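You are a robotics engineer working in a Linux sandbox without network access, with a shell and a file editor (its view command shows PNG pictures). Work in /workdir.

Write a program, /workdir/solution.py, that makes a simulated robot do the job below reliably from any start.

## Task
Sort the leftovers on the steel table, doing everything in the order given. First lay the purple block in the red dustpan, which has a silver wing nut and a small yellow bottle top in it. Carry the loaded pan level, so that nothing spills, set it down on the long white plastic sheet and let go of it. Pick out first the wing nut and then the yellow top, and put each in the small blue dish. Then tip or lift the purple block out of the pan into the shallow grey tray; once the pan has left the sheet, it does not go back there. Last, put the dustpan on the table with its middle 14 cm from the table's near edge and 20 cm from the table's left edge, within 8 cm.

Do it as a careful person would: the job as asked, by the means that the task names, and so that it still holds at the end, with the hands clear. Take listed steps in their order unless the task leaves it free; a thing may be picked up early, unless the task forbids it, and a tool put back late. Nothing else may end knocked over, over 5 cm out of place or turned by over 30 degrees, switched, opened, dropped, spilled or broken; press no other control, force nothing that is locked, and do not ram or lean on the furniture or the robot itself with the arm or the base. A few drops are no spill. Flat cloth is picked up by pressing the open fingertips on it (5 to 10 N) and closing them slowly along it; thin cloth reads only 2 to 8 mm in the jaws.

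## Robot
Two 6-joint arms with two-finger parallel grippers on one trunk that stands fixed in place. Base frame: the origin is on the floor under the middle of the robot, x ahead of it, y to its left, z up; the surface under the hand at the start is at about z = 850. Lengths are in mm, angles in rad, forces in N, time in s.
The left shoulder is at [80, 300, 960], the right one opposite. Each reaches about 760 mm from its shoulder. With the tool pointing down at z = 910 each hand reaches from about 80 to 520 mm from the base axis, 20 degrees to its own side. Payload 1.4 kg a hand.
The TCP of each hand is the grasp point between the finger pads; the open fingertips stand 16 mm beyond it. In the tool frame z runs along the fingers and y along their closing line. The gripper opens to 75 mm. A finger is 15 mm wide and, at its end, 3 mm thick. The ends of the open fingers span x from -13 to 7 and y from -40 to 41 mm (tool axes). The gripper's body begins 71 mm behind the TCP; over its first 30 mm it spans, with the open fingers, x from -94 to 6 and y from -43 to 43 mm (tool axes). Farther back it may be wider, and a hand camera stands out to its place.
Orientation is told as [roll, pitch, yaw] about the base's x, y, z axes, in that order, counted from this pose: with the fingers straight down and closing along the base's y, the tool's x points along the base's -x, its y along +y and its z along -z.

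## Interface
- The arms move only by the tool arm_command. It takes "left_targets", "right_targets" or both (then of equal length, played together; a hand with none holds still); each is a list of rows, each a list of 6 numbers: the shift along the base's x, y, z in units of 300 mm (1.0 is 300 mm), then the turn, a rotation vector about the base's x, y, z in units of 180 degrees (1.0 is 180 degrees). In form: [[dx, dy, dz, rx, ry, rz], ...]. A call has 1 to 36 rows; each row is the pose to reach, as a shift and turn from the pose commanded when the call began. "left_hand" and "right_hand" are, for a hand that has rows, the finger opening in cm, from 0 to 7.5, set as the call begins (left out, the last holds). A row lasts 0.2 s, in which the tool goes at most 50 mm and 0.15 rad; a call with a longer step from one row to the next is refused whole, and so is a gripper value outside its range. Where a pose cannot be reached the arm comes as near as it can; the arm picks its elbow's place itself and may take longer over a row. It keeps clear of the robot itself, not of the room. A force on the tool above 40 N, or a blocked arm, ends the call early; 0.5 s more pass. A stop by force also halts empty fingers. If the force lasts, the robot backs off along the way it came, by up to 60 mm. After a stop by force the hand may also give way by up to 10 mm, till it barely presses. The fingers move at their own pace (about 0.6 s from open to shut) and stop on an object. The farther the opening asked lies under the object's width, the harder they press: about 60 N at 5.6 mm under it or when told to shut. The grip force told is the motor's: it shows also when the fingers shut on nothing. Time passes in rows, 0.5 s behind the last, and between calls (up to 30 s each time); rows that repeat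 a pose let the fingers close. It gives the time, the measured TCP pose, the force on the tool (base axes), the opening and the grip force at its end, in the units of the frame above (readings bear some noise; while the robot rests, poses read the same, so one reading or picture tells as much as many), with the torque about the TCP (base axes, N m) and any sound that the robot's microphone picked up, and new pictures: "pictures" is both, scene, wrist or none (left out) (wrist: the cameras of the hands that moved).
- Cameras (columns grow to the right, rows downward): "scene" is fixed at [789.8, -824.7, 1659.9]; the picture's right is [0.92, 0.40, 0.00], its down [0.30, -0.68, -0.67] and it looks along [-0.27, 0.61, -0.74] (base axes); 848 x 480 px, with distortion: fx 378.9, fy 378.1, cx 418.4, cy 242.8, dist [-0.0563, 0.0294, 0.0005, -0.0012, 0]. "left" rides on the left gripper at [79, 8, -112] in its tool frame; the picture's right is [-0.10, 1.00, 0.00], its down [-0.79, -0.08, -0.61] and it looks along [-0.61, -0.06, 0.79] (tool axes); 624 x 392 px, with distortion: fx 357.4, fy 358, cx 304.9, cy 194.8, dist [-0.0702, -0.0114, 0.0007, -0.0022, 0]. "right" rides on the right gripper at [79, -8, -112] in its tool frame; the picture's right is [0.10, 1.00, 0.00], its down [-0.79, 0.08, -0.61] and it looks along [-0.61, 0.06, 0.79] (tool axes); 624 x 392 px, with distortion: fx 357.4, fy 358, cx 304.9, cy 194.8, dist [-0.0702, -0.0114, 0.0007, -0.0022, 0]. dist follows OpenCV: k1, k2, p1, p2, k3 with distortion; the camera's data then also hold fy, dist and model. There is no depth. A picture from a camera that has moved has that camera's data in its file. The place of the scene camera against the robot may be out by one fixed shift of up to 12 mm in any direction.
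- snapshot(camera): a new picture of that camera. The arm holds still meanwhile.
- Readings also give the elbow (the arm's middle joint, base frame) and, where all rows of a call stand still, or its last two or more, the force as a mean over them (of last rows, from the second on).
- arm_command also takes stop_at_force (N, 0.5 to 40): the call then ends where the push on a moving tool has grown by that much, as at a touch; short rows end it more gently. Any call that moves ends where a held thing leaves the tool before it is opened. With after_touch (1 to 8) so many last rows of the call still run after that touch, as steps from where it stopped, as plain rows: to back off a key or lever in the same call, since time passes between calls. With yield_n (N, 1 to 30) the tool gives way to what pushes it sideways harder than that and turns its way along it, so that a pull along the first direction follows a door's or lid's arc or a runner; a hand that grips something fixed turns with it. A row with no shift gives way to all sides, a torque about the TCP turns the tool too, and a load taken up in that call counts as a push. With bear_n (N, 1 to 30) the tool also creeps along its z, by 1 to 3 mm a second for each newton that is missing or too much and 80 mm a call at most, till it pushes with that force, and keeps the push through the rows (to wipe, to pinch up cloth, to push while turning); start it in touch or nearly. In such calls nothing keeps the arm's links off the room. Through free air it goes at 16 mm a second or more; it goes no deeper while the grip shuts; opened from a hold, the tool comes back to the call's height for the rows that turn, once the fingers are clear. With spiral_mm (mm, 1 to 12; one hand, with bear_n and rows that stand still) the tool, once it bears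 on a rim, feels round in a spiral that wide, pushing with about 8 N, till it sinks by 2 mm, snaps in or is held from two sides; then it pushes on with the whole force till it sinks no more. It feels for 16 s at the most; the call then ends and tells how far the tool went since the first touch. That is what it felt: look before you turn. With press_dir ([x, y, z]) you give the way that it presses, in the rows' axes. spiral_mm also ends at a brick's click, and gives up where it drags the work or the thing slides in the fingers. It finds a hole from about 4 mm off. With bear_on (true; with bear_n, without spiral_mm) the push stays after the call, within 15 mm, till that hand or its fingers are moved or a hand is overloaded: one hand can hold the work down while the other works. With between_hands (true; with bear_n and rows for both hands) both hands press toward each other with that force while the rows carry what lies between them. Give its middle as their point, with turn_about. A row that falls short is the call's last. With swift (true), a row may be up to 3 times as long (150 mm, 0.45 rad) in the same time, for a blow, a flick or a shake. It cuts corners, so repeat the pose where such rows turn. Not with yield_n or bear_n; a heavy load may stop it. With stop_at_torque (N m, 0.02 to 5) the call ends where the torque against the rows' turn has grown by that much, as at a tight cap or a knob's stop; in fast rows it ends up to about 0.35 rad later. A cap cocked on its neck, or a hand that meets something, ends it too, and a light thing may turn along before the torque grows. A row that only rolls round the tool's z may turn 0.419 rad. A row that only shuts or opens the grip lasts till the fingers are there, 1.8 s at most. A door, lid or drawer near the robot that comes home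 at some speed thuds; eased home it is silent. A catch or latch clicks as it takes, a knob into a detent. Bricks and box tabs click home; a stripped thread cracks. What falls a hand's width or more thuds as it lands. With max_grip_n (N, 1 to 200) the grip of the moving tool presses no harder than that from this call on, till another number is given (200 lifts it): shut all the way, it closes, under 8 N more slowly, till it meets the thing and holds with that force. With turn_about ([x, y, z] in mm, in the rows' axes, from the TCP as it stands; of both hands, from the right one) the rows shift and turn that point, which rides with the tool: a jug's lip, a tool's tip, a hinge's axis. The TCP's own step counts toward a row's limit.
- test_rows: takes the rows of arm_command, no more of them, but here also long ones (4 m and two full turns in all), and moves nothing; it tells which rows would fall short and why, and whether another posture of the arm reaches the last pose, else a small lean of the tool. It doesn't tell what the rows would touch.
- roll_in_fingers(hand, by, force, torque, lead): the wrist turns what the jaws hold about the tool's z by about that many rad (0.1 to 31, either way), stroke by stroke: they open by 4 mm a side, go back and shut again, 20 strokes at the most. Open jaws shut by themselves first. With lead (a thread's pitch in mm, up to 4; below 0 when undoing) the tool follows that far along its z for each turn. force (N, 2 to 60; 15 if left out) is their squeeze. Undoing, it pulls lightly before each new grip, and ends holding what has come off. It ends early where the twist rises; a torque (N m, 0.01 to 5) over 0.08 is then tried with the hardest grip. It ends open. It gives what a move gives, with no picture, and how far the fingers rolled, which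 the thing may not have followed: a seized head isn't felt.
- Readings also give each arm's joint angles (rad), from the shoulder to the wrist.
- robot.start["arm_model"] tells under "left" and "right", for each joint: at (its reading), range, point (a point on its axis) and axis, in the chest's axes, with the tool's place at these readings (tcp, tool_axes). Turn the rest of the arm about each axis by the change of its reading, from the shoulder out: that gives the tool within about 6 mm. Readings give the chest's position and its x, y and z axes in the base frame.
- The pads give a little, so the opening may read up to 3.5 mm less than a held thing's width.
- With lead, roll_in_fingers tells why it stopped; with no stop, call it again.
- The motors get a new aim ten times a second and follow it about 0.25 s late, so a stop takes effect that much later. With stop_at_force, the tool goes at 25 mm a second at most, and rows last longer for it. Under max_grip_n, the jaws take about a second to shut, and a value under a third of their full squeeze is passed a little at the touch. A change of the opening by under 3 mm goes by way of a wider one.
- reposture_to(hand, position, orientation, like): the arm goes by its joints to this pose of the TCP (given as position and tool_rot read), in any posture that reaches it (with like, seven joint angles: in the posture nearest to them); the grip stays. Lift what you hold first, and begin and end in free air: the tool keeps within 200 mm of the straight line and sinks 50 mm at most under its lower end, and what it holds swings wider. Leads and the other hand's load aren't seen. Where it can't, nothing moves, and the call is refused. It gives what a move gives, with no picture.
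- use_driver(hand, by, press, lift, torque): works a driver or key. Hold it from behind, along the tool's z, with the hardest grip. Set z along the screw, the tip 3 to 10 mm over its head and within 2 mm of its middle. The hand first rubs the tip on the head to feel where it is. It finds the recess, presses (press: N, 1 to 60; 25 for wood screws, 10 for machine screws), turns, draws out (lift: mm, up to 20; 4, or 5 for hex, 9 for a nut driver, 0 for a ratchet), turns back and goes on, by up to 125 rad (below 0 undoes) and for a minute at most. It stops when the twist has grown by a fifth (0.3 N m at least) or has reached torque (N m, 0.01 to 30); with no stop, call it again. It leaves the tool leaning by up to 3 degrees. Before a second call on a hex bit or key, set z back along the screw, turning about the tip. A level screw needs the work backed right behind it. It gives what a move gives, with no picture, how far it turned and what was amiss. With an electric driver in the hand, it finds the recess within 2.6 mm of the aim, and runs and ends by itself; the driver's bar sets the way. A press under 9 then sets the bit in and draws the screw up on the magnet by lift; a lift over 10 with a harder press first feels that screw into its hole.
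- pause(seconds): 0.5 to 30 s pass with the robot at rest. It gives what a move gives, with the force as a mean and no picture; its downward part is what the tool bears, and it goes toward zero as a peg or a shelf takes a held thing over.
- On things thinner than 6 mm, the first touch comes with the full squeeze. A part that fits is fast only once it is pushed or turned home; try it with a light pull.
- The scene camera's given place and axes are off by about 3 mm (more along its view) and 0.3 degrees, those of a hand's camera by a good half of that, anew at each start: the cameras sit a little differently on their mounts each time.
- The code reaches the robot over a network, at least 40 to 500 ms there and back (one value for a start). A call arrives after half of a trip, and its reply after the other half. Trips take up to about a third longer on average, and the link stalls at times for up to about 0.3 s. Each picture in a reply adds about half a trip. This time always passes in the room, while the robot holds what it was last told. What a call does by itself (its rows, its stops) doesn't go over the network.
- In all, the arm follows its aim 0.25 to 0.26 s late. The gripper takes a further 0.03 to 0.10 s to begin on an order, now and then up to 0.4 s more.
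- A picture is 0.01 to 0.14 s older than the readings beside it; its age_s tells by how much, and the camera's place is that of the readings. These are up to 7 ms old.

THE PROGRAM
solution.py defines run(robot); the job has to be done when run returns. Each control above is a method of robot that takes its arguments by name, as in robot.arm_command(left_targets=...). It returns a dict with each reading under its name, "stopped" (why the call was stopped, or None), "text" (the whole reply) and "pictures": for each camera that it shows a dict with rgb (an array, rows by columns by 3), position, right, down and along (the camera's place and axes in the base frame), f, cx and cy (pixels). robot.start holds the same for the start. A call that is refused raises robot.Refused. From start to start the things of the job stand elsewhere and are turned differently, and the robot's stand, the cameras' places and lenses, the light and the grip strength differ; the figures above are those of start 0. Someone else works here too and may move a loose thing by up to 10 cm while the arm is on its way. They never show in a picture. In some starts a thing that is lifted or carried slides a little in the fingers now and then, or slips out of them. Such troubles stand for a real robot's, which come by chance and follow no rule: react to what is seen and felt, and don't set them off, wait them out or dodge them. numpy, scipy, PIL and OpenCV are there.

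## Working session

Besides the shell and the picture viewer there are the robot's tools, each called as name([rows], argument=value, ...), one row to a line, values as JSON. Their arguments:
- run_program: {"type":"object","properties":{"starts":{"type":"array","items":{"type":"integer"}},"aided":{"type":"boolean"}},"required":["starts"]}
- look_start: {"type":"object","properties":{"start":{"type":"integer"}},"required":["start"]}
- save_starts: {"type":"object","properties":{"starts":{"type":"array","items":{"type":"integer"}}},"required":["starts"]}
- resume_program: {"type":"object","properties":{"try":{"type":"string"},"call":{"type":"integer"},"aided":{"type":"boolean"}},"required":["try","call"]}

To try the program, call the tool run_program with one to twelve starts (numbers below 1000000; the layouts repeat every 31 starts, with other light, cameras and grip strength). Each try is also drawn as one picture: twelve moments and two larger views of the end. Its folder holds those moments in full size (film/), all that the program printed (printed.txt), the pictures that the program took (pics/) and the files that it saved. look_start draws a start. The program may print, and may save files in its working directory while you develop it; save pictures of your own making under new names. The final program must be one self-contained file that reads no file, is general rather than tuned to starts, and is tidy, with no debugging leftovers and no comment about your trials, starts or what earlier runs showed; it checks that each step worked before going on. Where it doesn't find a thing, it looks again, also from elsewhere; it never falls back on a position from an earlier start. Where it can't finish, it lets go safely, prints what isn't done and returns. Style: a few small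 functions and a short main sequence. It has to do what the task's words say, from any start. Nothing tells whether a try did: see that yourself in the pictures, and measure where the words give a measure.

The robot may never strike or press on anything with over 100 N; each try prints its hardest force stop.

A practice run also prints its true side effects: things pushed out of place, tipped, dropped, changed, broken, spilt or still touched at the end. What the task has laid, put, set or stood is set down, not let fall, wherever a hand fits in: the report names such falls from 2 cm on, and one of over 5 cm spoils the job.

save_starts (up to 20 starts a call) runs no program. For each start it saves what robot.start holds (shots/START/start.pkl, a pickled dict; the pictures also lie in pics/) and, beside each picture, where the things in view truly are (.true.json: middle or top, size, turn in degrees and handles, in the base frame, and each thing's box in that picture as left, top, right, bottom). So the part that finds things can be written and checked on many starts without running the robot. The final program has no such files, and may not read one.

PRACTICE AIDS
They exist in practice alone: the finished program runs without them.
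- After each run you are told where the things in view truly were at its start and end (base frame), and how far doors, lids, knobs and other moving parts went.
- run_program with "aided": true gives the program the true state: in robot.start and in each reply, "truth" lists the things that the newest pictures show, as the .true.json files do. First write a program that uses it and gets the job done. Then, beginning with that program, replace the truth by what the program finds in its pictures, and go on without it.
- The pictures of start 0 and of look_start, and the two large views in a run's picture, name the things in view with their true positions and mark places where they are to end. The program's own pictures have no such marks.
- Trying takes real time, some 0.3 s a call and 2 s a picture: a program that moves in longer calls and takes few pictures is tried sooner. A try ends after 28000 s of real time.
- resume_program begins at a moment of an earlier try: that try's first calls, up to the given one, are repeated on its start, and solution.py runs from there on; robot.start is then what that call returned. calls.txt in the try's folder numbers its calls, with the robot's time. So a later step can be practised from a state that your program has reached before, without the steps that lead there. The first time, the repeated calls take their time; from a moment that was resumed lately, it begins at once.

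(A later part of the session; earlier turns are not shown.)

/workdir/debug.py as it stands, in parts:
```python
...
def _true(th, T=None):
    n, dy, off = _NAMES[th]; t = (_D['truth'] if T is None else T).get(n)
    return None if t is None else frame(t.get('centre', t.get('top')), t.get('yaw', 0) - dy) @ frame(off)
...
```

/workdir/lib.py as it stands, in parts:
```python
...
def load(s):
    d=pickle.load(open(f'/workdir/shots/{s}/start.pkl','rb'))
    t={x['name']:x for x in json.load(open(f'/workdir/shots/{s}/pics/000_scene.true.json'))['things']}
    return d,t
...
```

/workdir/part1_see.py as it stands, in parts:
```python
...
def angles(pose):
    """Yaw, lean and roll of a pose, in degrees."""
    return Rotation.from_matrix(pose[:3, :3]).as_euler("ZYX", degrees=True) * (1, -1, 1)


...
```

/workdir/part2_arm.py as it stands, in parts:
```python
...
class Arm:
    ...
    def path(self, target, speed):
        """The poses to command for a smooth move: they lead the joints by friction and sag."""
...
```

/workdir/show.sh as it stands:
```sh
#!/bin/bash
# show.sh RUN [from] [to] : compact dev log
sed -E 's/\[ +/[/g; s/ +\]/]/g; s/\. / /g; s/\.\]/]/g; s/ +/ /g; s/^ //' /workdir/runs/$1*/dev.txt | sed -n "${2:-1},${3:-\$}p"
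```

View /tmp/a.png

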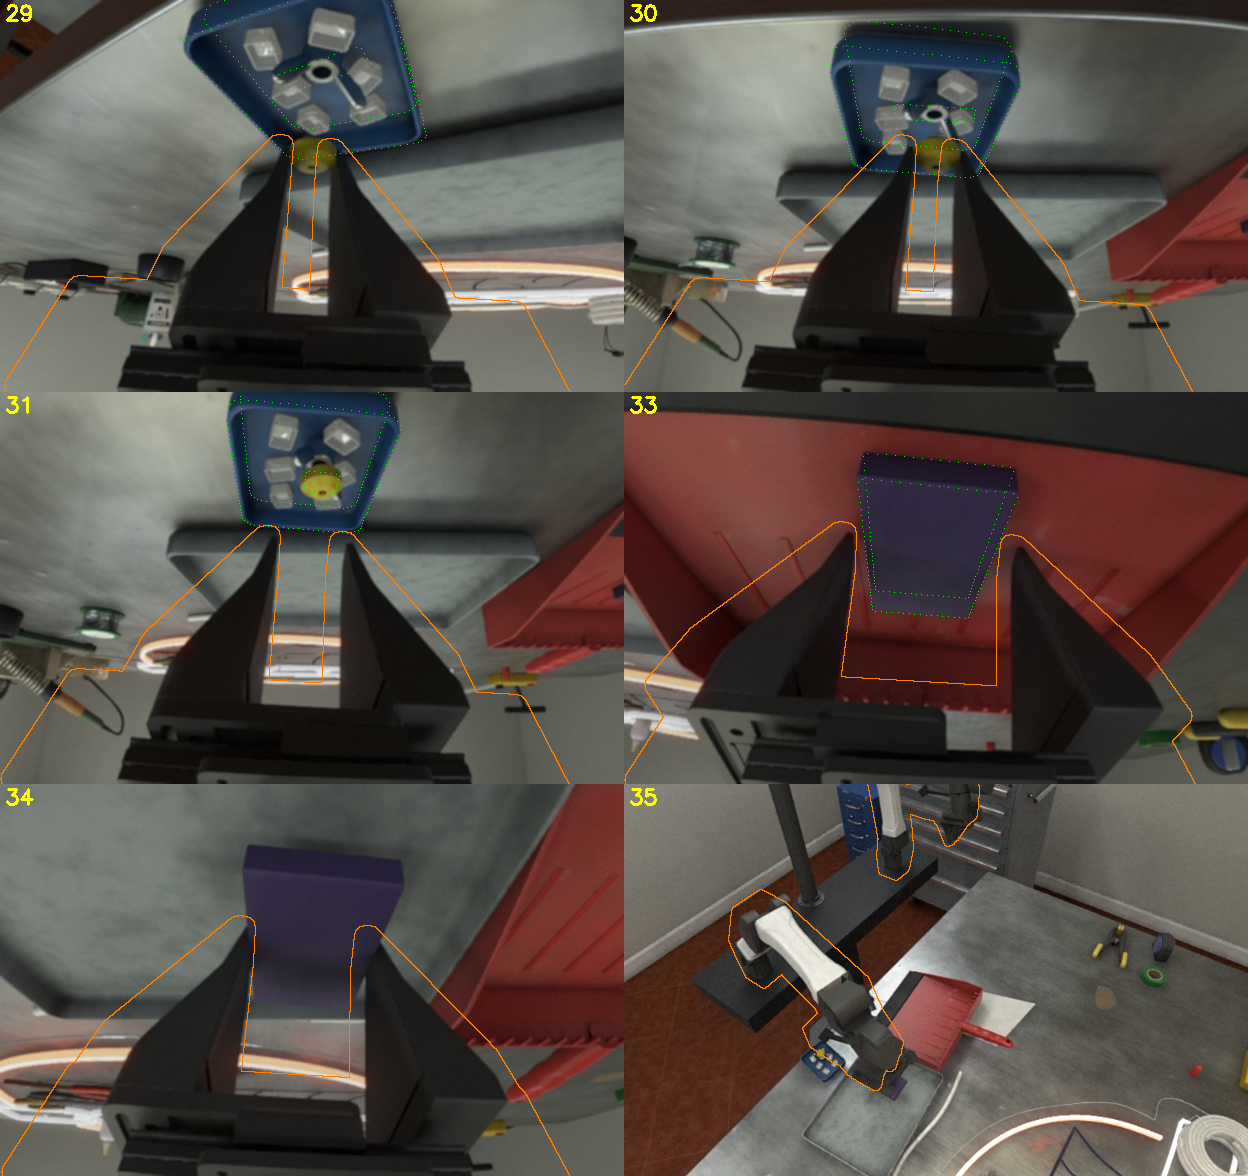

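```bash
cd /workdir && ./show.sh 014_start6 | cut -c1-120 | grep -n "" | grep -E "TRUE (purple|tray)|CALIB|^[0-9]+:[A-Z]{4,} ?[a-z]*|STOPPED|block" | grep -v "TRUE \(wing\|yellow\|dust\)" | tail -n 60; echo; ./show.sh 014_start9 | cut -c1-120 | grep -n "" | sed -n '/MOVE_PAN/,$p' | grep -v "TRUE wing" | head -n 60
```

```text
11:CALIB right [0.3 2.2 0.4] [0 0 0]
15:CALIB left [-1.7 4.6 -0.4] [0 0 0]
21:see v4 l e block None err None m0.29
22:see v5 s e block [494 303 850][86 0 0] err [7.4 9.1 0 0.5] m0.92 f1.00 f0.38
28:TRANSFER purple block dustpan
29:PICK purple block
32:see v8 l e block [484 309 846][86 1 1] err [-2.8 15.5 -3.9 -0.2] f1.00
33:TRUE purple ac [584 305 856 94 0] 850.0
36:see v8 l e block [484 310 846][86 1 1] err [-99.8 4.8 -4.1 -8.2] f1.00
37:see v9 l e block [588 314 837][91 2 1] err [3.7 8.6 -12.6 -2.9] f0.00 m0.60 f0.91 f0.33
38:PICK purple block
42:see v10 l e block [583 323 842][95 1 0] err [-0.9 18.2 -8.2 0.9] f1.00
45:see v10 l e block [583 322 843][95 0 0] err [-1.1 16.6 -6.6 0.9] f1.00
46:see v11 l e block [586 315 838][95 1 0] err [1.5 9.9 -11.7 0.7] f0.86 m0.98 f0.86 f0.00
48:DELIVER dustpan
49:TRUE purple ac [579 305 883 95 1] 876.0
51:TRUE purple ac [530 280 883 95 2] 876.0
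53:TRUE purple ac [536 140 895 91 1] 888.0
55:TRUE purple ac [583 169 904 90 2] 897.0
57:TRUE purple ac [578 170 897 90 1] 890.0
60:TRUE purple ac [577 171 891 90 1] 884.0
62:TRUE purple ac [560 126 891 87 1] 885.0
67:TRUE purple ac [558 127 890 87 1] 883.0
69:TRUE purple ac [574 179 892 99 1] 885.0
73:TRUE purple ac [564 129 885 86 0] 878.0
75:TRUE purple ac [566 128 861 85 1] 854.0
77:RELEASE
81:see v15 l e block [570 145 845][86 1 0] err [4.1 17 -9.1 1.2] f1.00
82:MOVE_PAN
83:PICK dustpan
87:see v16 l e block [577 121 844][86 0 0] err [11 -7 -10.1 0.6] f0.90 m0.84 f0.90 f0.66
91:see v17 l e block [583 121 837][86 1 0] err [17 -7 -16.7 1] f1.00
104:CARRY_LEVEL
127:RELEASE
128:TRUE purple ac [525 -133 863 84 0] 857.0
140:see v26 r e block [536 -129 843][83 -2 1] err [11.2 3.9 -14.5 -1.5] f0.93
143:TRANSFER wing nut blue dish
144:PICK wing nut
148:see v27 r e block [523 -112 847][84 0 1] err [-1.7 20.6 -10.2 0.2] f0.91
169:DELIVER blue dish
187:RELEASE
193:TRANSFER yellow top blue dish
194:PICK yellow top
198:see v33 r e block [529 -134 853][84 0 0] err [3.7 -1.4 -4.2 0.5] f1.00
209:TRUE purple ac [528 -121 863 87 1] 857.0
211:TRUE purple ac [530 -135 863 84 1] 857.0
213:PICK yellow top
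218:see v36 r e block [534 -139 855][85 -1 0] err [4.1 -3.9 -2.1 0.9] f1.00
229:TRUE purple ac [521 -146 863 78 0] 857.0
232:PICK yellow top
237:see v39 r e block [524 -148 854][80 0 0] err [2.8 -1.9 -2.6 1.2] f1.00
257:DELIVER blue dish
271:TRUE dish for [445 -384 854 48 0] 0
274:RELEASE
281:TRANSFER purple block grey tray
282:PICK purple block
285:see v45 r e block [520 -147 855][79 0 -1] err [-1.5 -0.6 -1.9 1.2] f1.00
288:see v45 r e block [520 -147 855][79 0 -1] err [-1.5 -1.6 -1.9 1.2] f1.00
289:see v46 r e block [523 -137 851][79 -3 1] err [0.6 8.4 -5.6 1.3] f0.99
291:DELIVER grey tray

75:MOVE_PAN
76:PICK dustpan
77:#41 l grip 36 -> 36.4 0.0
78:#42 l move [581 322 932][0 30 0] err [-3.3 0.3 -8.4] [0 -1 0] gap 36.4
79:see v13 l dustpan [610 198 844][1 0 0] err [0.3 -2 -6.2 0.8] f0.91
80:see v13 l e block [595 250 843][-2 1 1] err [22.2 -9.9 -17 -2.7] f0.97
81:see v13 l low top None err None
82:#44 l move [576 318 905][1 30 0] err [-0.2 1.5 -2.6] [0 0 0] gap 36.4
83:#45 l move [576 318 870][1 30 0] err [0.3 0 2.6] [0 0 0] gap 36.4
84:see v14 l dustpan [610 196 842][0 0 0] err [-0 -3.7 -8.3 0.3] f0.96
85:#47 l grip 0 -> 2.7 50.3
86:see v15 r e sheet [595 -55 850][0 0 0] err [-5 -5 0 -0.1] m0.84
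87:see v15 r ey tray None err None m0.35
88:see v15 r ue dish [447 -219 840][54 0 0] err [0.8 -1.5 -9.6 -0.3] f1.00
89:see v16 s ey tray [625 -334 850][0 0 0] err [5 -4 0 0.1] m0.92
90:CARRY_LEVEL
91:TRUE dustpan [637 203 888 181 4] 842.0
92:#50 l move [576 318 901][1 30 0] err [-11.7 2.2 -14.6] [0 -3 1] gap 2.7
93:TRUE dustpan [647 204 899 180 2] 859.0
94:#51 l move [576 318 901][1 30 0] err [-1.4 2.5 -6.4] [-1 -1 1] gap 2.7
95:TRUE dustpan [648 201 908 180 1] 873.0
96:#52 l move [576 318 901][1 30 0] err [-0.4 2 -0.1] [0 0 1] gap 2.7
97:held v17 [609 200 871][0 0 0] -> [609 199 871][1 0 2] 0.84
98:TRUE dustpan [627 127 910 179 0] 877.0
99:#54 l move [558 247 899][1 30 -1] err [-2 0.9 -0] [-1 0 0] gap 2.7
100:held v18 [589 126 871][0 0 0] -> [589 126 870][0 0 1] 0.82
101:TRUE dustpan [607 53 914 180 1] 879.0
102:#56 l move [540 175 900][1 30 -1] err [-3.4 1.8 1.6] [0 0 0] gap 2.7
103:held v19 [569 54 873][0 0 0] -> [570 54 873][0 0 0] 0.84
104:TRUE dustpan [586 -22 917 179 2] 881.0
105:#58 l move [521 102 901][1 30 -1] err [-4.3 2.6 3.9] [0 0 0] gap 2.7
106:TRUE dustpan [590 -24 911 180 2] 874.0
107:#59 l move [521 102 901][1 30 -1] err [-1.5 0.3 -1.1] [0 -1 0] gap 2.7
108:held v20 [553 -20 870][0 -1 0] -> [552 -20 871][0 -1 0] 0.75
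109:TRUE dustpan [591 -26 893 179 2] 855.0
110:#61 l move [522 102 880][0 30 -1] err [0.3 -0.2 -0.9] [0 0 0] gap 2.7
111:TRUE dustpan [587 -25 887 179 2] 850.0
112:#62 l move [522 102 878][0 30 -1] err [-3.1 3.3 -4] [-1 -1 1] gap 2.7
113:RELEASE
114:TRUE purple ac [512 37 869 180 8] 857.0
115:TRUE dustpan [587 -25 885 179 0] 853.0
117:TRUE yellow bo [554 36 862 89 0] 857.0
118:#63 l grip 23 -> 22.8 0.1
119:#64 l move [521 105 932][-1 30 0] err [-0.1 -0.4 -3.4] [0 0 0] gap 22.8
120:#65 l move [399 81 1030][-33 30 0] err [0.2 -0.2 -1.9] [0 0 0] gap 22.8
121:see v21 l dustpan [552 -17 846][-1 0 -1] err [3.5 7.7 -7.1 -0.5] f0.99
122:#67 l move [300 300 1050][0 10 0] err [0 -0.5 0.4] [0 4 0] gap 22.8
123:#68 r move [396 -106 1030][30 30 0] err [-1 -0.3 -0.3] [0 0 0] gap 2.7
124:see v22 r dustpan [552 -31 847][-1 0 0] err [3.4 -6.9 -6 -0.4] f0.96
125:see v22 r e block [525 36 852][3 2 -2] err [13.2 -0.9 -10.7 3.3] f0.99
126:see v22 r ing nut [546 -93 855][90 0 0] err [-1.3 -8.9 -1.8 1]
127:see v22 r low top None err None
128:see v23 s low top [559 35 855][79 0 0] err [5.1 -0.7 -1.8 -10]
129:TRANSFER wing nut blue dish
130:PICK wing nut
131:#71 r grip 36 -> 35.7 0.1
132:#72 r move [544 -98 932][70 30 0] err [-0.6 1.6 0.9] [0 0 0] gap 35.7
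133:see v24 r ing nut [556 -87 855][90 0 0] err [8.7 -3.4 -1.8 1]
134:#74 r move [554 -93 894][70 35 0] err [-0.9 -0.2 0.1] [0 0 0] gap 35.7
135:#75 r move [554 -93 866][70 35 0] err [-0.8 0.2 7.1] [0 0 0] gap 36.0
```

```bash
cd /workdir && ./show.sh 014_start6 47 81 | cut -c1-110; echo ....; ./show.sh 014_start6 193 256 | cut -c1-110; echo ....9;  ./show.sh 014_start9 | cut -c1-110 | sed -n '/DELIVER dustpan/,/MOVE_PAN/p';  ./show.sh 014_start9 | cut -c1-110 | sed -n '/TRANSFER yellow/,$p'
```

```text
#32 l grip 0 -> 49.7 57.3
DELIVER dustpan
TRUE purple ac [579 305 883 95 1] 876.0
#33 l move [583 320 907][95 9 -8] err [-1.6 0.4 -12.1] [0 0 2] gap 49.7
TRUE purple ac [530 280 883 95 2] 876.0
#34 l move [537 294 907][95 9 -8] err [-8.1 0.3 -12.7] [0 0 2] gap 49.7
TRUE purple ac [536 140 895 91 1] 888.0
#35 l move [539 158 907][91 9 -8] err [-2 0.6 -1.8] [0 0 1] gap 49.7
TRUE purple ac [583 169 904 90 2] 897.0
#36 l move [579 190 907][91 9 -8] err [2.8 -1.1 2.3] [0 0 -1] gap 49.7
TRUE purple ac [578 170 897 90 1] 890.0
see v12 l dustpan [605 117 836][-3 0 2] err [-4.6 17.4 -14.4 -2.9] f0.67 m0.30
see v12 l low top None err None
TRUE purple ac [577 171 891 90 1] 884.0
#38 l move [582 188 907][91 9 -9] err [-2 0.9 -4.8] [0 0 0] gap 49.7
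TRUE purple ac [560 126 891 87 1] 885.0
#39 l move [567 144 907][87 9 -8] err [-2.1 -0.2 -4] [0 0 0] gap 49.7
see v13 l dustpan [613 127 838][-6 0 1] err [2.6 27.3 -11.8 -5.5] f0.80 m0.38
see v13 l ing nut None err None
see v13 l low top None err None
TRUE purple ac [558 127 890 87 1] 883.0
#41 l move [565 144 907][87 9 -8] err [-2.1 0.2 -5.1] [0 0 0] gap 49.7
TRUE purple ac [574 179 892 99 1] 885.0
#42 l move [578 196 907][99 9 -8] err [-2 1.9 -3.4] [0 1 1] gap 49.7
see v14 l dustpan [607 118 836][-4 0 1] err [-2.9 18.3 -13.7 -3.9] f0.65 m0.28
see v14 l low top None err None
TRUE purple ac [564 129 885 86 0] 878.0
#44 l move [569 146 897][86 9 -8] err [-0.1 1 -0.6] [0 0 0] gap 49.7
TRUE purple ac [566 128 861 85 1] 854.0
#45 l move [569 146 862][86 9 -8] err [-0.5 0 9.5] [0 0 -1] gap 49.7
RELEASE
#46 l grip 60 -> 59.8 0.1
#47 l move [571 145 932][86 9 -9] err [-0.3 1.1 -1.8] [0 -1 -2] gap 59.8
see v15 l dustpan [611 125 838][-3 0 2] err [1.2 24.7 -11.5 -3.2] f0.79 m0.41 f0.29 f0.29
see v15 l e block [570 145 845][86 1 0] err [4.1 17 -9.1 1.2] f1.00
....
TRANSFER yellow top blue dish
PICK yellow top
#112 r grip 36 -> 36.5 0.0
#113 r move [548 -113 932][6 25 0] err [-0.5 -1.6 0.2] [0 0 0] gap 36.5
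see v33 r low top [561 -106 866][-166 0 0] err [-9.2 -3.7 8.8 -74]
see v33 r e block [529 -134 853][84 0 0] err [3.7 -1.4 -4.2 0.5] f1.00
#115 r move [555 -106 905][4 30 0] err [-0.8 -1.9 -3.9] [0 -1 0] gap 36.5
#116 r move [555 -106 905][4 30 0] err [0 -1 -1] [0 0 0] gap 36.5
#117 r move [555 -106 877][4 30 0] err [0.7 0.5 6.6] [0 1 0] gap 36.5
see v33 r low top [560 -106 866][-168 0 0] err [-9.8 -3.7 9.3 -76.1]
see v34 r low top [552 -105 866][-156 0 0] err [-18.4 -3.4 9.3 -64.5]
#119 r move [556 -106 904][4 31 0] err [-0.3 0.5 -0.8] [0 0 0] gap 36.5
#120 r move [546 -106 906][4 30 0] err [0 0.4 -0.1] [0 0 0] gap 36.5
#121 r move [546 -106 878][4 30 0] err [0.6 0.5 5.6] [0 1 0] gap 36.5
see v34 r low top [552 -105 866][-162 0 0] err [-17.7 -3.2 8.9 -69.5]
see v35 r low top [551 -106 866][-156 0 0] err [-18.9 -3.7 8.9 -64.2]
TRUE purple ac [528 -121 863 87 1] 857.0
#123 r grip 0 -> 0.0 10.3
TRUE purple ac [530 -135 863 84 1] 857.0
#124 r grip 36 -> 36.0 0.0
PICK yellow top
#125 r move [551 -104 932][4 32 0] err [-1.4 -0.9 -6.9] [0 -1 0] gap 36.0
#126 r grip 36 -> 36.0 0.0
#127 r move [546 -105 932][-6 25 0] err [0.7 -2.1 1.3] [0 0 0] gap 36.0
see v36 r low top [565 -106 866][94 0 0] err [-5.4 -3.6 8.9 6.5]
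see v36 r e block [534 -139 855][85 -1 0] err [4.1 -3.9 -2.1 0.9] f1.00
#129 r move [559 -107 905][14 30 0] err [-2.1 0.5 -4.1] [0 -1 0] gap 36.0
#130 r move [559 -107 905][14 30 0] err [0.1 -0.9 -1.7] [0 0 0] gap 36.0
#131 r move [559 -107 877][14 30 0] err [0.5 0.6 3.8] [0 1 0] gap 36.0
see v36 r low top [567 -106 864][95 0 0] err [-3.1 -3.8 6.7 7]
see v37 r low top [557 -108 864][49 0 0] err [-12.5 -5.6 6.7 -38.5]
#133 r move [560 -106 901][14 31 0] err [0.2 0.2 -1.2] [0 0 0] gap 36.0
#134 r move [552 -109 903][14 30 0] err [0.8 -0.2 1] [0 0 0] gap 36.0
#135 r move [552 -109 875][14 30 0] err [1.4 0.1 5.9] [0 1 0] gap 36.0
see v37 r low top [558 -108 864][51 0 0] err [-12.3 -5.6 6.6 -36.5]
see v38 r low top [557 -108 864][56 0 0] err [-13 -5.9 6.6 -32.4]
TRUE purple ac [521 -146 863 78 0] 857.0
#137 r grip 0 -> 1.0 0.0
#138 r grip 36 -> 36.0 0.0
PICK yellow top
#139 r move [555 -108 932][14 31 0] err [0.1 -0.2 -0.6] [0 0 0] gap 36.0
#140 r grip 36 -> 36.0 0.0
#141 r move [551 -108 932][-4 30 0] err [0.3 -1 0.5] [0 0 0] gap 36.0
see v39 r low top [562 -104 864][176 0 0] err [-8.4 -2 6.6 87.9]
see v39 r e block [524 -148 854][80 0 0] err [2.8 -1.9 -2.6 1.2] f1.00
#143 r move [556 -106 903][16 30 0] err [-2.5 0.2 -1.3] [0 0 0] gap 36.0
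#144 r move [556 -106 875][16 30 0] err [-1.4 0.5 1.3] [0 0 0] gap 36.0
#145 r move [556 -106 870][16 30 0] err [-0.8 0.7 1] [0 0 0] gap 36.0
#146 r move [556 -106 865][16 30 0] err [0.6 1 5.8] [0 0 0] gap 36.0
see v39 r low top [573 -104 853][178 0 0] err [2.9 -1.9 -3.6 -89.6]
see v40 r low top [575 -103 853][-174 0 0] err [5.2 -0.9 -3.6 -81.6]
#148 r move [557 -105 891][16 30 0] err [-2 -0.5 -5.4] [0 -1 0] gap 36.0
#149 r move [570 -104 893][16 30 0] err [-1.7 0.7 0.1] [0 0 0] gap 36.0
#150 r move [570 -104 865][16 30 0] err [0.7 0.6 6] [0 1 0] gap 36.0
see v40 r low top [575 -103 853][-174 0 0] err [5 -0.9 -3.6 -82.2]
see v41 r low top [573 -104 853][-166 0 0] err [2.8 -1.7 -3.6 -73.8]
#152 r move [570 -104 891][16 31 0] err [-0.5 -0.9 -3.4] [0 -1 0] gap 36.0
#153 r move [567 -105 893][16 30 0] err [-1.9 -1.7 -4] [0 -1 0] gap 36.0
#154 r move [567 -105 893][16 30 0] err [-0.2 2.3 2] [0 0 0] gap 36.0
#155 r move [567 -105 893][16 30 0] err [0 -0.5 -1.2] [0 0 0] gap 36.0
#156 r move [567 -105 865][16 30 0] err [1.5 1.2 5.9] [0 1 0] gap 36.0
see v41 r low top [573 -104 853][-164 0 0] err [2.7 -1.6 -3.7 -71.6]
see v42 r low top [573 -103 853][-159 0 0] err [3.3 -0.6 -3.7 -67.4]
#158 r grip 0 -> 17.3 16.4
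....9
DELIVER dustpan
TRUE purple ac [473 408 895 240 1] 888.0
#25 l move [474 403 907][60 20 1] err [-1.7 0 -3.8] [0 -1 0] gap 49.3
TRUE purple ac [533 397 901 240 0] 895.0
#26 l move [534 391 907][60 20 1] err [-0 0.5 2.3] [0 0 0] gap 49.3
TRUE purple ac [533 255 897 181 4] 889.0
#27 l move [534 255 907][0 20 1] err [-0 -0.3 -1.8] [0 0 0] gap 49.3
TRUE purple ac [580 259 908 180 7] 896.0
#28 l move [572 261 907][0 20 1] err [0.5 0.3 -3.3] [0 2 0] gap 49.3
TRUE purple ac [576 259 904 180 6] 893.0
see v9 l dustpan [605 202 836][0 -1 1] err [-5.2 2 -14.2 0.2] f1.00
see v9 l ing nut [589 156 854][93 0 0] err [-21.2 16.1 0 3]
see v9 l low top None err None
TRUE purple ac [566 261 890 180 5] 880.0
#30 l move [572 262 907][0 22 1] err [-2.7 0.6 -7.8] [0 -1 0] gap 49.3
TRUE purple ac [556 224 893 166 5] 884.0
#31 l move [563 222 907][-15 20 1] err [-2.8 1.7 -4.6] [0 0 0] gap 49.3
see v10 l dustpan [613 199 848][0 0 0] err [3.4 -1.3 -1.8 0] f0.94
see v10 l ing nut None err None
see v10 l low top None err None
#33 l move [560 224 907][-15 20 1] err [-1.2 0.4 -5.4] [0 0 0] gap 49.3
TRUE purple ac [568 257 899 180 5] 888.0
#34 l move [571 259 907][0 20 1] err [0.5 -0.1 0.8] [0 2 0] gap 49.3
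see v11 l dustpan [615 202 847][1 0 1] err [4.8 1.6 -3.3 0.6] f1.00
see v11 l ing nut [609 147 854][87 0 0] err [-1.2 7.1 0 -3]
see v11 l low top None err None
TRUE purple ac [566 259 888 181 4] 878.0
#36 l move [572 261 897][1 20 1] err [-2.1 0.2 -0.7] [0 1 0] gap 49.3
TRUE purple ac [572 260 869 181 5] 859.0
TRUE yellow bo [613 260 859 90 2] 853.0
#37 l move [572 261 866][1 20 1] err [2.7 0.4 11.2] [0 1 0] gap 49.3
RELEASE
TRUE purple ac [573 260 866 181 8] 854.0
TRUE yellow bo [614 260 859 90 0] 854.0
#38 l grip 59 -> 59.2 0.1
#39 l move [574 262 932][1 20 1] err [0.5 1.1 2.8] [0 5 0] gap 59.2
see v12 l dustpan [614 202 845][0 0 1] err [4.3 1.6 -5.3 0.3] f0.99
see v12 l e block [582 262 855][1 1 0] err [9 1.7 -4.8 -0.4] f1.00
MOVE_PAN
TRANSFER yellow top blue dish
PICK yellow top
#92 r grip 36 -> 36.4 0.1
#93 r move [557 29 931][69 45 0] err [0.2 -0.1 2.1] [0 0 0] gap 36.4
see v29 r low top None err None
see v30 s low top [561 36 855][90 0 0] err [4.6 0 -1.8 1.3]
see v30 s e block [502 35 852][-1 0 0] err [-11.2 -0.7 -10.7 -1.2] f0.71 m0.44 f0.74 f0.46
#96 r move [554 36 931][0 45 0] err [-0.4 -0.5 0.9] [0 0 0] gap 36.4
see v31 r low top None err None
see v32 s low top [561 36 855][94 0 0] err [4.7 0 -1.8 5.2]
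see v32 s e block [496 34 852][-1 0 0] err [-17.3 -1.5 -10.7 -1] f0.75 m0.42 f0.72 f0.00
#99 r move [554 34 932][14 40 0] err [-0.7 1.3 1.6] [0 0 0] gap 36.4
see v33 r low top None err None
see v34 s low top [561 36 855][99 0 0] err [4.6 -0 -1.8 9.6]
see v34 s e block [496 34 852][-1 0 0] err [-17.2 -2 -10.7 -0.9] f0.70 m0.47 f0.70 f0.31
#102 r move [554 35 932][9 40 0] err [0.3 -0.7 0.6] [0 0 0] gap 36.4
see v35 r low top None err None
see v36 s low top [561 36 855][94 0 0] err [4.7 0.1 -1.8 5.4]
see v36 s e block [496 35 852][-2 0 0] err [-17.4 -1.3 -10.7 -2.4] f0.74 m0.52 f0.73 f0.33
TRUE purple ac [514 35 870 184 8] 857.0
TRUE yellow bo [557 37 862 90 2] 856.0
#105 r move [554 34 894][14 40 0] err [0.7 0.7 -0.3] [0 0 0] gap 36.4
TRUE purple ac [527 41 872 186 8] 861.0
TRUE yellow bo [569 45 861 90 4] 855.0
#106 r move [554 34 866][14 40 0] err [12.9 7.2 23.9] [-1 5 1] gap 36.4
see v36 s low top [573 38 873][91 0 0] err [4.1 -6.6 17.1 1]
TRUE purple ac [528 42 871 185 12] 856.0
see v37 r low top None err None
TRUE purple ac [525 38 862 188 1] 855.0
TRUE yellow bo [567 84 860 118 1] 855.0
#108 r grip 0 -> 0.0 9.6
TRUE purple ac [530 24 862 184 1] 856.0
#109 r grip 36 -> 36.0 0.0
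PICK yellow top
TRUE yellow bo [567 84 862 118 0] 856.0
#110 r move [564 40 931][13 43 1] err [-0.2 -0.1 -4.9] [0 -1 0] gap 36.0
#111 r grip 36 -> 36.0 0.1
#112 r move [566 37 931][11 45 0] err [-0.3 -0.3 -6.3] [0 0 0] gap 36.0
see v38 r low top [540 59 873][-154 0 0] err [-27.3 -25 16.1 88.1]
see v38 r e block None err None f0.00 m0.34
#114 r move [533 57 932][16 40 0] err [1.6 0.5 0.5] [0 0 0] gap 36.0
see v39 r low top [540 63 873][-159 0 0] err [-27.2 -20.7 16.1 83.3]
see v39 r e block [534 16 852][3 0 0] err [3.9 -8.4 -5.4 -0.6] f0.00 m0.46 f1.00 f0.00
#116 r move [534 61 912][21 40 0] err [-1.2 -1.4 -3.8] [0 0 0] gap 36.0
#117 r move [534 61 912][21 40 0] err [1.1 1.6 5.7] [0 0 0] gap 36.0
#118 r move [534 61 912][21 40 0] err [-0.3 0.2 -1.3] [0 0 0] gap 36.0
#119 r move [534 61 884][21 40 0] err [-1.1 0.1 1] [0 0 0] gap 36.0
#120 r move [534 61 879][21 40 0] err [-1.7 0.8 1.9] [0 0 0] gap 36.0
#121 r move [534 61 874][21 40 0] err [-0.1 0.2 2.9] [0 0 0] gap 36.0
see v39 r low top [559 71 860][-159 0 0] err [-7.6 -13.3 3 82.7]
see v40 r low top [553 64 860][-149 0 0] err [-13.6 -20 3 -87.2]
#123 r move [534 61 897][21 40 0] err [-0.4 -0.7 -7.3] [0 0 0] gap 36.0
#124 r move [547 62 899][21 40 0] err [-0.7 1 -0.6] [0 0 0] gap 36.0
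TRUE yellow bo [567 84 860 118 1] 855.0
#125 r move [547 62 871][21 40 0] err [1.2 0.1 4] [0 1 0] gap 36.0
see v40 r low top [560 67 858][-150 0 0] err [-7.4 -17.4 3 -87.7]
see v41 r low top [557 66 858][-148 0 0] err [-10.2 -18.3 3 -86.4]
TRUE yellow bo [567 84 862 118 0] 856.0
#127 r grip 0 -> 0.0 0.1
TRUE purple ac [531 19 863 181 0] 856.0
TRUE dustpan [589 -24 885 179 0] 852.0
#128 r grip 36 -> 36.0 0.1
PICK yellow top
#129 r move [548 61 932][21 41 0] err [0.7 -1.3 1.8] [0 1 0] gap 36.0
#130 r grip 36 -> 36.0 0.1
#131 r move [553 59 931][62 45 0] err [-0.4 0.6 1.2] [0 0 0] gap 36.0
see v42 r low top [576 74 858][62 0 0] err [8.7 -10.8 1 -56.1]
see v42 r e block None err None f0.00 m0.11
#133 r move [570 69 931][42 45 0] err [-0.9 -0.9 -3.7] [0 1 0] gap 36.0
see v43 r low top [570 73 858][46 0 0] err [2.6 -12.1 1 -71.5]
see v43 r e block None err None f0.00 m0.04
#135 r move [565 68 896][46 45 0] err [-0.3 0.4 4.8] [0 0 0] gap 36.0
TRUE purple ac [531 21 862 181 1] 856.0
TRUE yellow bo [568 86 860 117 1] 855.0
#136 r move [565 68 896][46 45 0] err [1.1 1.1 2] [0 1 0] gap 36.0
TRUE purple ac [532 33 862 176 1] 856.0
TRUE dustpan [585 -16 885 173 1] 850.0
TRUE yellow bo [575 94 860 112 1] 855.0
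#137 r move [565 68 868][46 45 0] err [3.9 3.7 1.2] [0 1 0] gap 36.0
#138 r move [565 68 863][46 45 0] err [5.6 3.3 6.4] [1 2 -1] gap 36.0
see v43 r low top [575 78 853][47 0 0] err [-0.2 -15.7 -1.6 -65.4]
see v44 r low top None err None
TRUE yellow bo [585 95 860 141 1] 855.0
#140 r grip 0 -> 0.0 0.1
TRUE dustpan [584 -14 885 174 1] 850.0
#141 r grip 36 -> 36.0 0.0
PICK yellow top
TRUE yellow bo [584 95 862 141 0] 856.0
#142 r move [571 70 931][48 47 -1] err [-0.8 -0.6 -8.2] [-1 -1 1] gap 36.0
#143 r grip 36 -> 36.0 0.0
#144 r move [570 70 931][47 46 -1] err [-0.6 0 -7.3] [0 0 0] gap 36.0
#145 r move [568 76 931][17 45 0] err [0.5 0.7 4.5] [-1 3 2] gap 36.0
see v45 r low top [587 86 853][-159 0 0] err [3.2 -9 -3.6 59.8]
see v45 r e block None err None f0.00 m0.04
END real 639 cpu 19
```

```bash
cd /workdir && ./show.sh 014_start9 1 30 | cut -c1-110 | grep -v move;  python3 dv.py 014_start9 3 9 014_start6 12 33; nproc; free -g | head -2
```

```text
SURVEY
#3 l grip 2 -> 2.7 0.0
#6 r grip 2 -> 2.7 0.0
see v0 s dustpan [605 203 850][0 0 0] err [-5.2 3.1 0 -0] m1.21 f0.91 f0.00
see v1 r dustpan [600 202 834][4 -1 -1] err [-9.7 2.5 -16.3 4.3] f0.94
CALIB right [-3.5 2 -2.5] [0 0 0]
see v2 l dustpan [592 203 820][0 -6 1] err [-17.7 3.4 -30.4 -0.2] f0.97
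CALIB left [0 6.1 0.4] [0 0 0]
see v3 l dustpan [614 201 839][0 0 0] err [3.8 1.5 -11.4 0] f0.97
see v3 l ing nut [597 147 854][87 0 0] err [-12.7 7.1 0 -3]
see v3 l low top [599 261 854][179 0 0] err [-11 1.1 0 89.2]
see v4 l corner [395 516 850][1 0 0] err [-5 -4 0 0.7] m0.83
see v4 l e block [483 404 846][60 0 1] err [0.6 1 -4.3 -0.1] m1.10 f1.00 f0.36
see v5 r e sheet [593 -57 850][0 0 0] err [-7 -7 0 -0.1] m0.84
see v5 r ey tray None err None m0.40
see v5 r ue dish [446 -221 842][53 -1 0] err [-0.3 -2.7 -7.8 -0.6] m0.70 f1.00 f0.60
see v6 s ey tray [623 -333 850][0 0 0] err [3 -3 0 0.1] m0.92
TRANSFER purple block dustpan
PICK purple block
#18 l grip 68 -> 67.7 0.0
see v7 l e block [480 406 844][60 0 1] err [-1.5 2.5 -6.4 0.1] f1.00
2
               total        used        free      shared  buff/cache   available
Mem:               3           0           3           0           0           3
```

View /tmp/a.png

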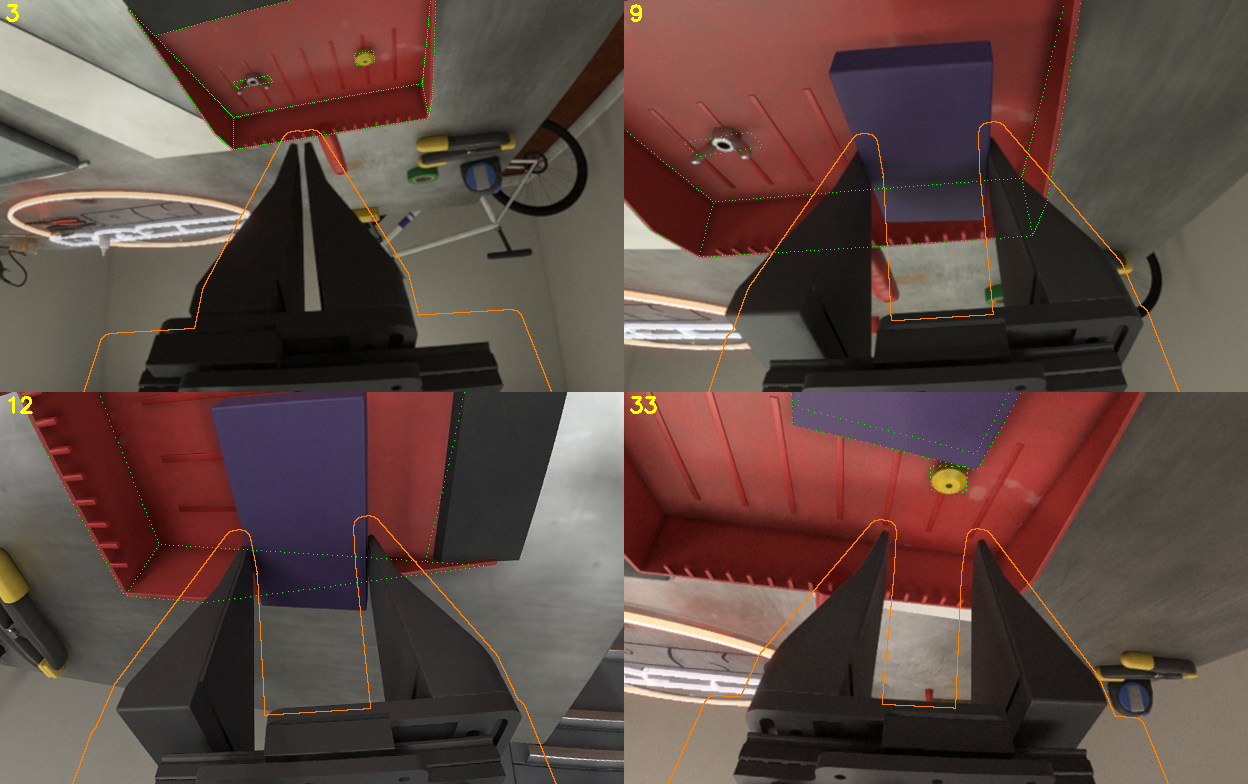

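```bash
cd /workdir && ls runs | tr '\n' ' '; echo; grep -l "held thing left" runs/*/dev.txt; cat > /tmp/lay.py <<'E'
import sys; sys.path.insert(0,'/workdir')
from dv import *
import json
L={}
for s in range(31):
    T={}
    for f in glob.glob(f'/workdir/shots/{s}/pics/*.true.json'):
        j=json.load(open(f)); 
        for t in (j if isinstance(j,list) else j.get('things',j)): T[t['name']]=t
    for s2 in (s+31,s+62):
      for f in glob.glob(f'/workdir/shots/{s2}/pics/*.true.json'):
        j=json.load(open(f)); 
        for t in (j if isinstance(j,list) else j.get('things',j)): T.setdefault(t['name'],t)
    P={th.name:_true(th,T) for th in _NAMES}; L[s]=P
    print(s,*[f"{n[-5:]}({p[0,3]:.0f},{p[1,3]:.0f},{(angles(p)[0]+90)%180-90:.0f})" for n,p in P.items() if p is not None and n[-3:] in('pan','ock','ish','ray')])
pickle.dump(L,open('/workdir/layouts.pkl','wb'))
E
sed -i 's/^from dv import \*/from dv import *; from dv import _true,_NAMES/' /tmp/lay.py; python3 /tmp/lay.py
```

```text
003_start4 004_start4 005_start24 006_start24 007_start1 007_start2 007_start24 007_start5 007_start55 011_start1 011_start17 011_start32 011_start40 011_start5 011_start63 012_start5 013_start2 013_start3 014_start6 014_start7 014_start8 014_start9 
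runs/012_start5/dev.txt
0 stpan(560,100,0)  dish(395,-304,-85)  tray(515,-532,-87) block(622,302,1)
1 stpan(560,150,0)  dish(398,-414,-47)  tray(570,-380,0) block(408,333,1)
2 stpan(560,150,0)  dish(398,-269,-57)  tray(570,-380,0) block(505,325,3)
3 stpan(560,150,0)  dish(385,-274,-89)  tray(570,-380,0) block(579,336,58)
4 stpan(560,150,0)  dish(405,-248,3)  tray(570,-380,0) block(552,334,82)
5 stpan(610,200,0)  dish(443,-348,-4)  tray(620,-330,0) block(531,384,-8)
6 stpan(610,100,0)  dish(441,-383,48)  tray(620,-430,0) block(487,294,86)
7 stpan(560,150,0)  dish(407,-389,-66)  tray(570,-380,0) block(539,346,28)
8 stpan(560,150,0)  dish(401,-406,-7)  tray(570,-380,0) block(550,348,25)
9 stpan(610,200,0)  dish(446,-218,54)  tray(620,-330,0) block(482,403,60)
10 stpan(560,150,0)  dish(400,-270,-48)  tray(514,-500,-9) block(523,351,-85)
11 stpan(610,100,0)  dish(437,-360,9)  tray(620,-430,0) block(583,300,84)
12 stpan(610,100,0)  dish(448,-437,72)  tray(620,-430,0) block(670,301,2)
13 stpan(560,150,0)  dish(407,-398,72)  tray(570,-380,0) block(504,324,-15)
14 stpan(560,150,0)  dish(403,-261,12)  tray(570,-380,0) block(455,343,-59)
15 stpan(610,200,0)  dish(442,-273,36)  tray(620,-330,0) block(480,402,-37)
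16 stpan(610,200,0)  dish(447,-292,11)  tray(620,-330,0) block(498,394,-6)
17 stpan(510,200,0)  dish(361,-233,-83)  tray(446,-458,78) block(498,402,-54)
18 stpan(610,150,0)  dish(439,-340,-88)  tray(611,-413,4) block(581,358,59)
19 stpan(610,150,0)  dish(463,-309,-90)  tray(620,-380,0) block(567,345,-76)
20 stpan(560,150,0)  dish(396,-284,-50)  tray(570,-380,0) block(472,356,-76)
21 stpan(560,150,0)  dish(390,-278,67)  tray(570,-380,0) block(469,351,-3)
22 stpan(560,100,0)  dish(410,-428,-81)  tray(570,-430,0) block(447,301,69)
23 stpan(610,150,0)  dish(437,-425,-80)  tray(620,-380,0) block(585,337,-1)
24 stpan(560,150,0)  dish(398,-415,-13)  tray(570,-380,0) block(471,355,27)
25 stpan(610,100,0)  dish(454,-328,-80)  tray(620,-430,0) block(477,308,-15)
26 stpan(610,150,0)  dish(448,-326,-26)  tray(620,-380,0) block(534,322,16)
27 stpan(560,150,0)  dish(398,-286,-73)  tray(570,-380,0) block(444,334,10)
28 stpan(560,150,0)  dish(392,-273,-65)  tray(570,-380,0) block(566,351,-38)
29 stpan(610,150,0)  dish(435,-258,-90)  tray(545,-449,89) block(489,328,-21)
30 stpan(610,150,0)  dish(448,-309,-48)  tray(620,-380,0) block(569,342,-76)
```

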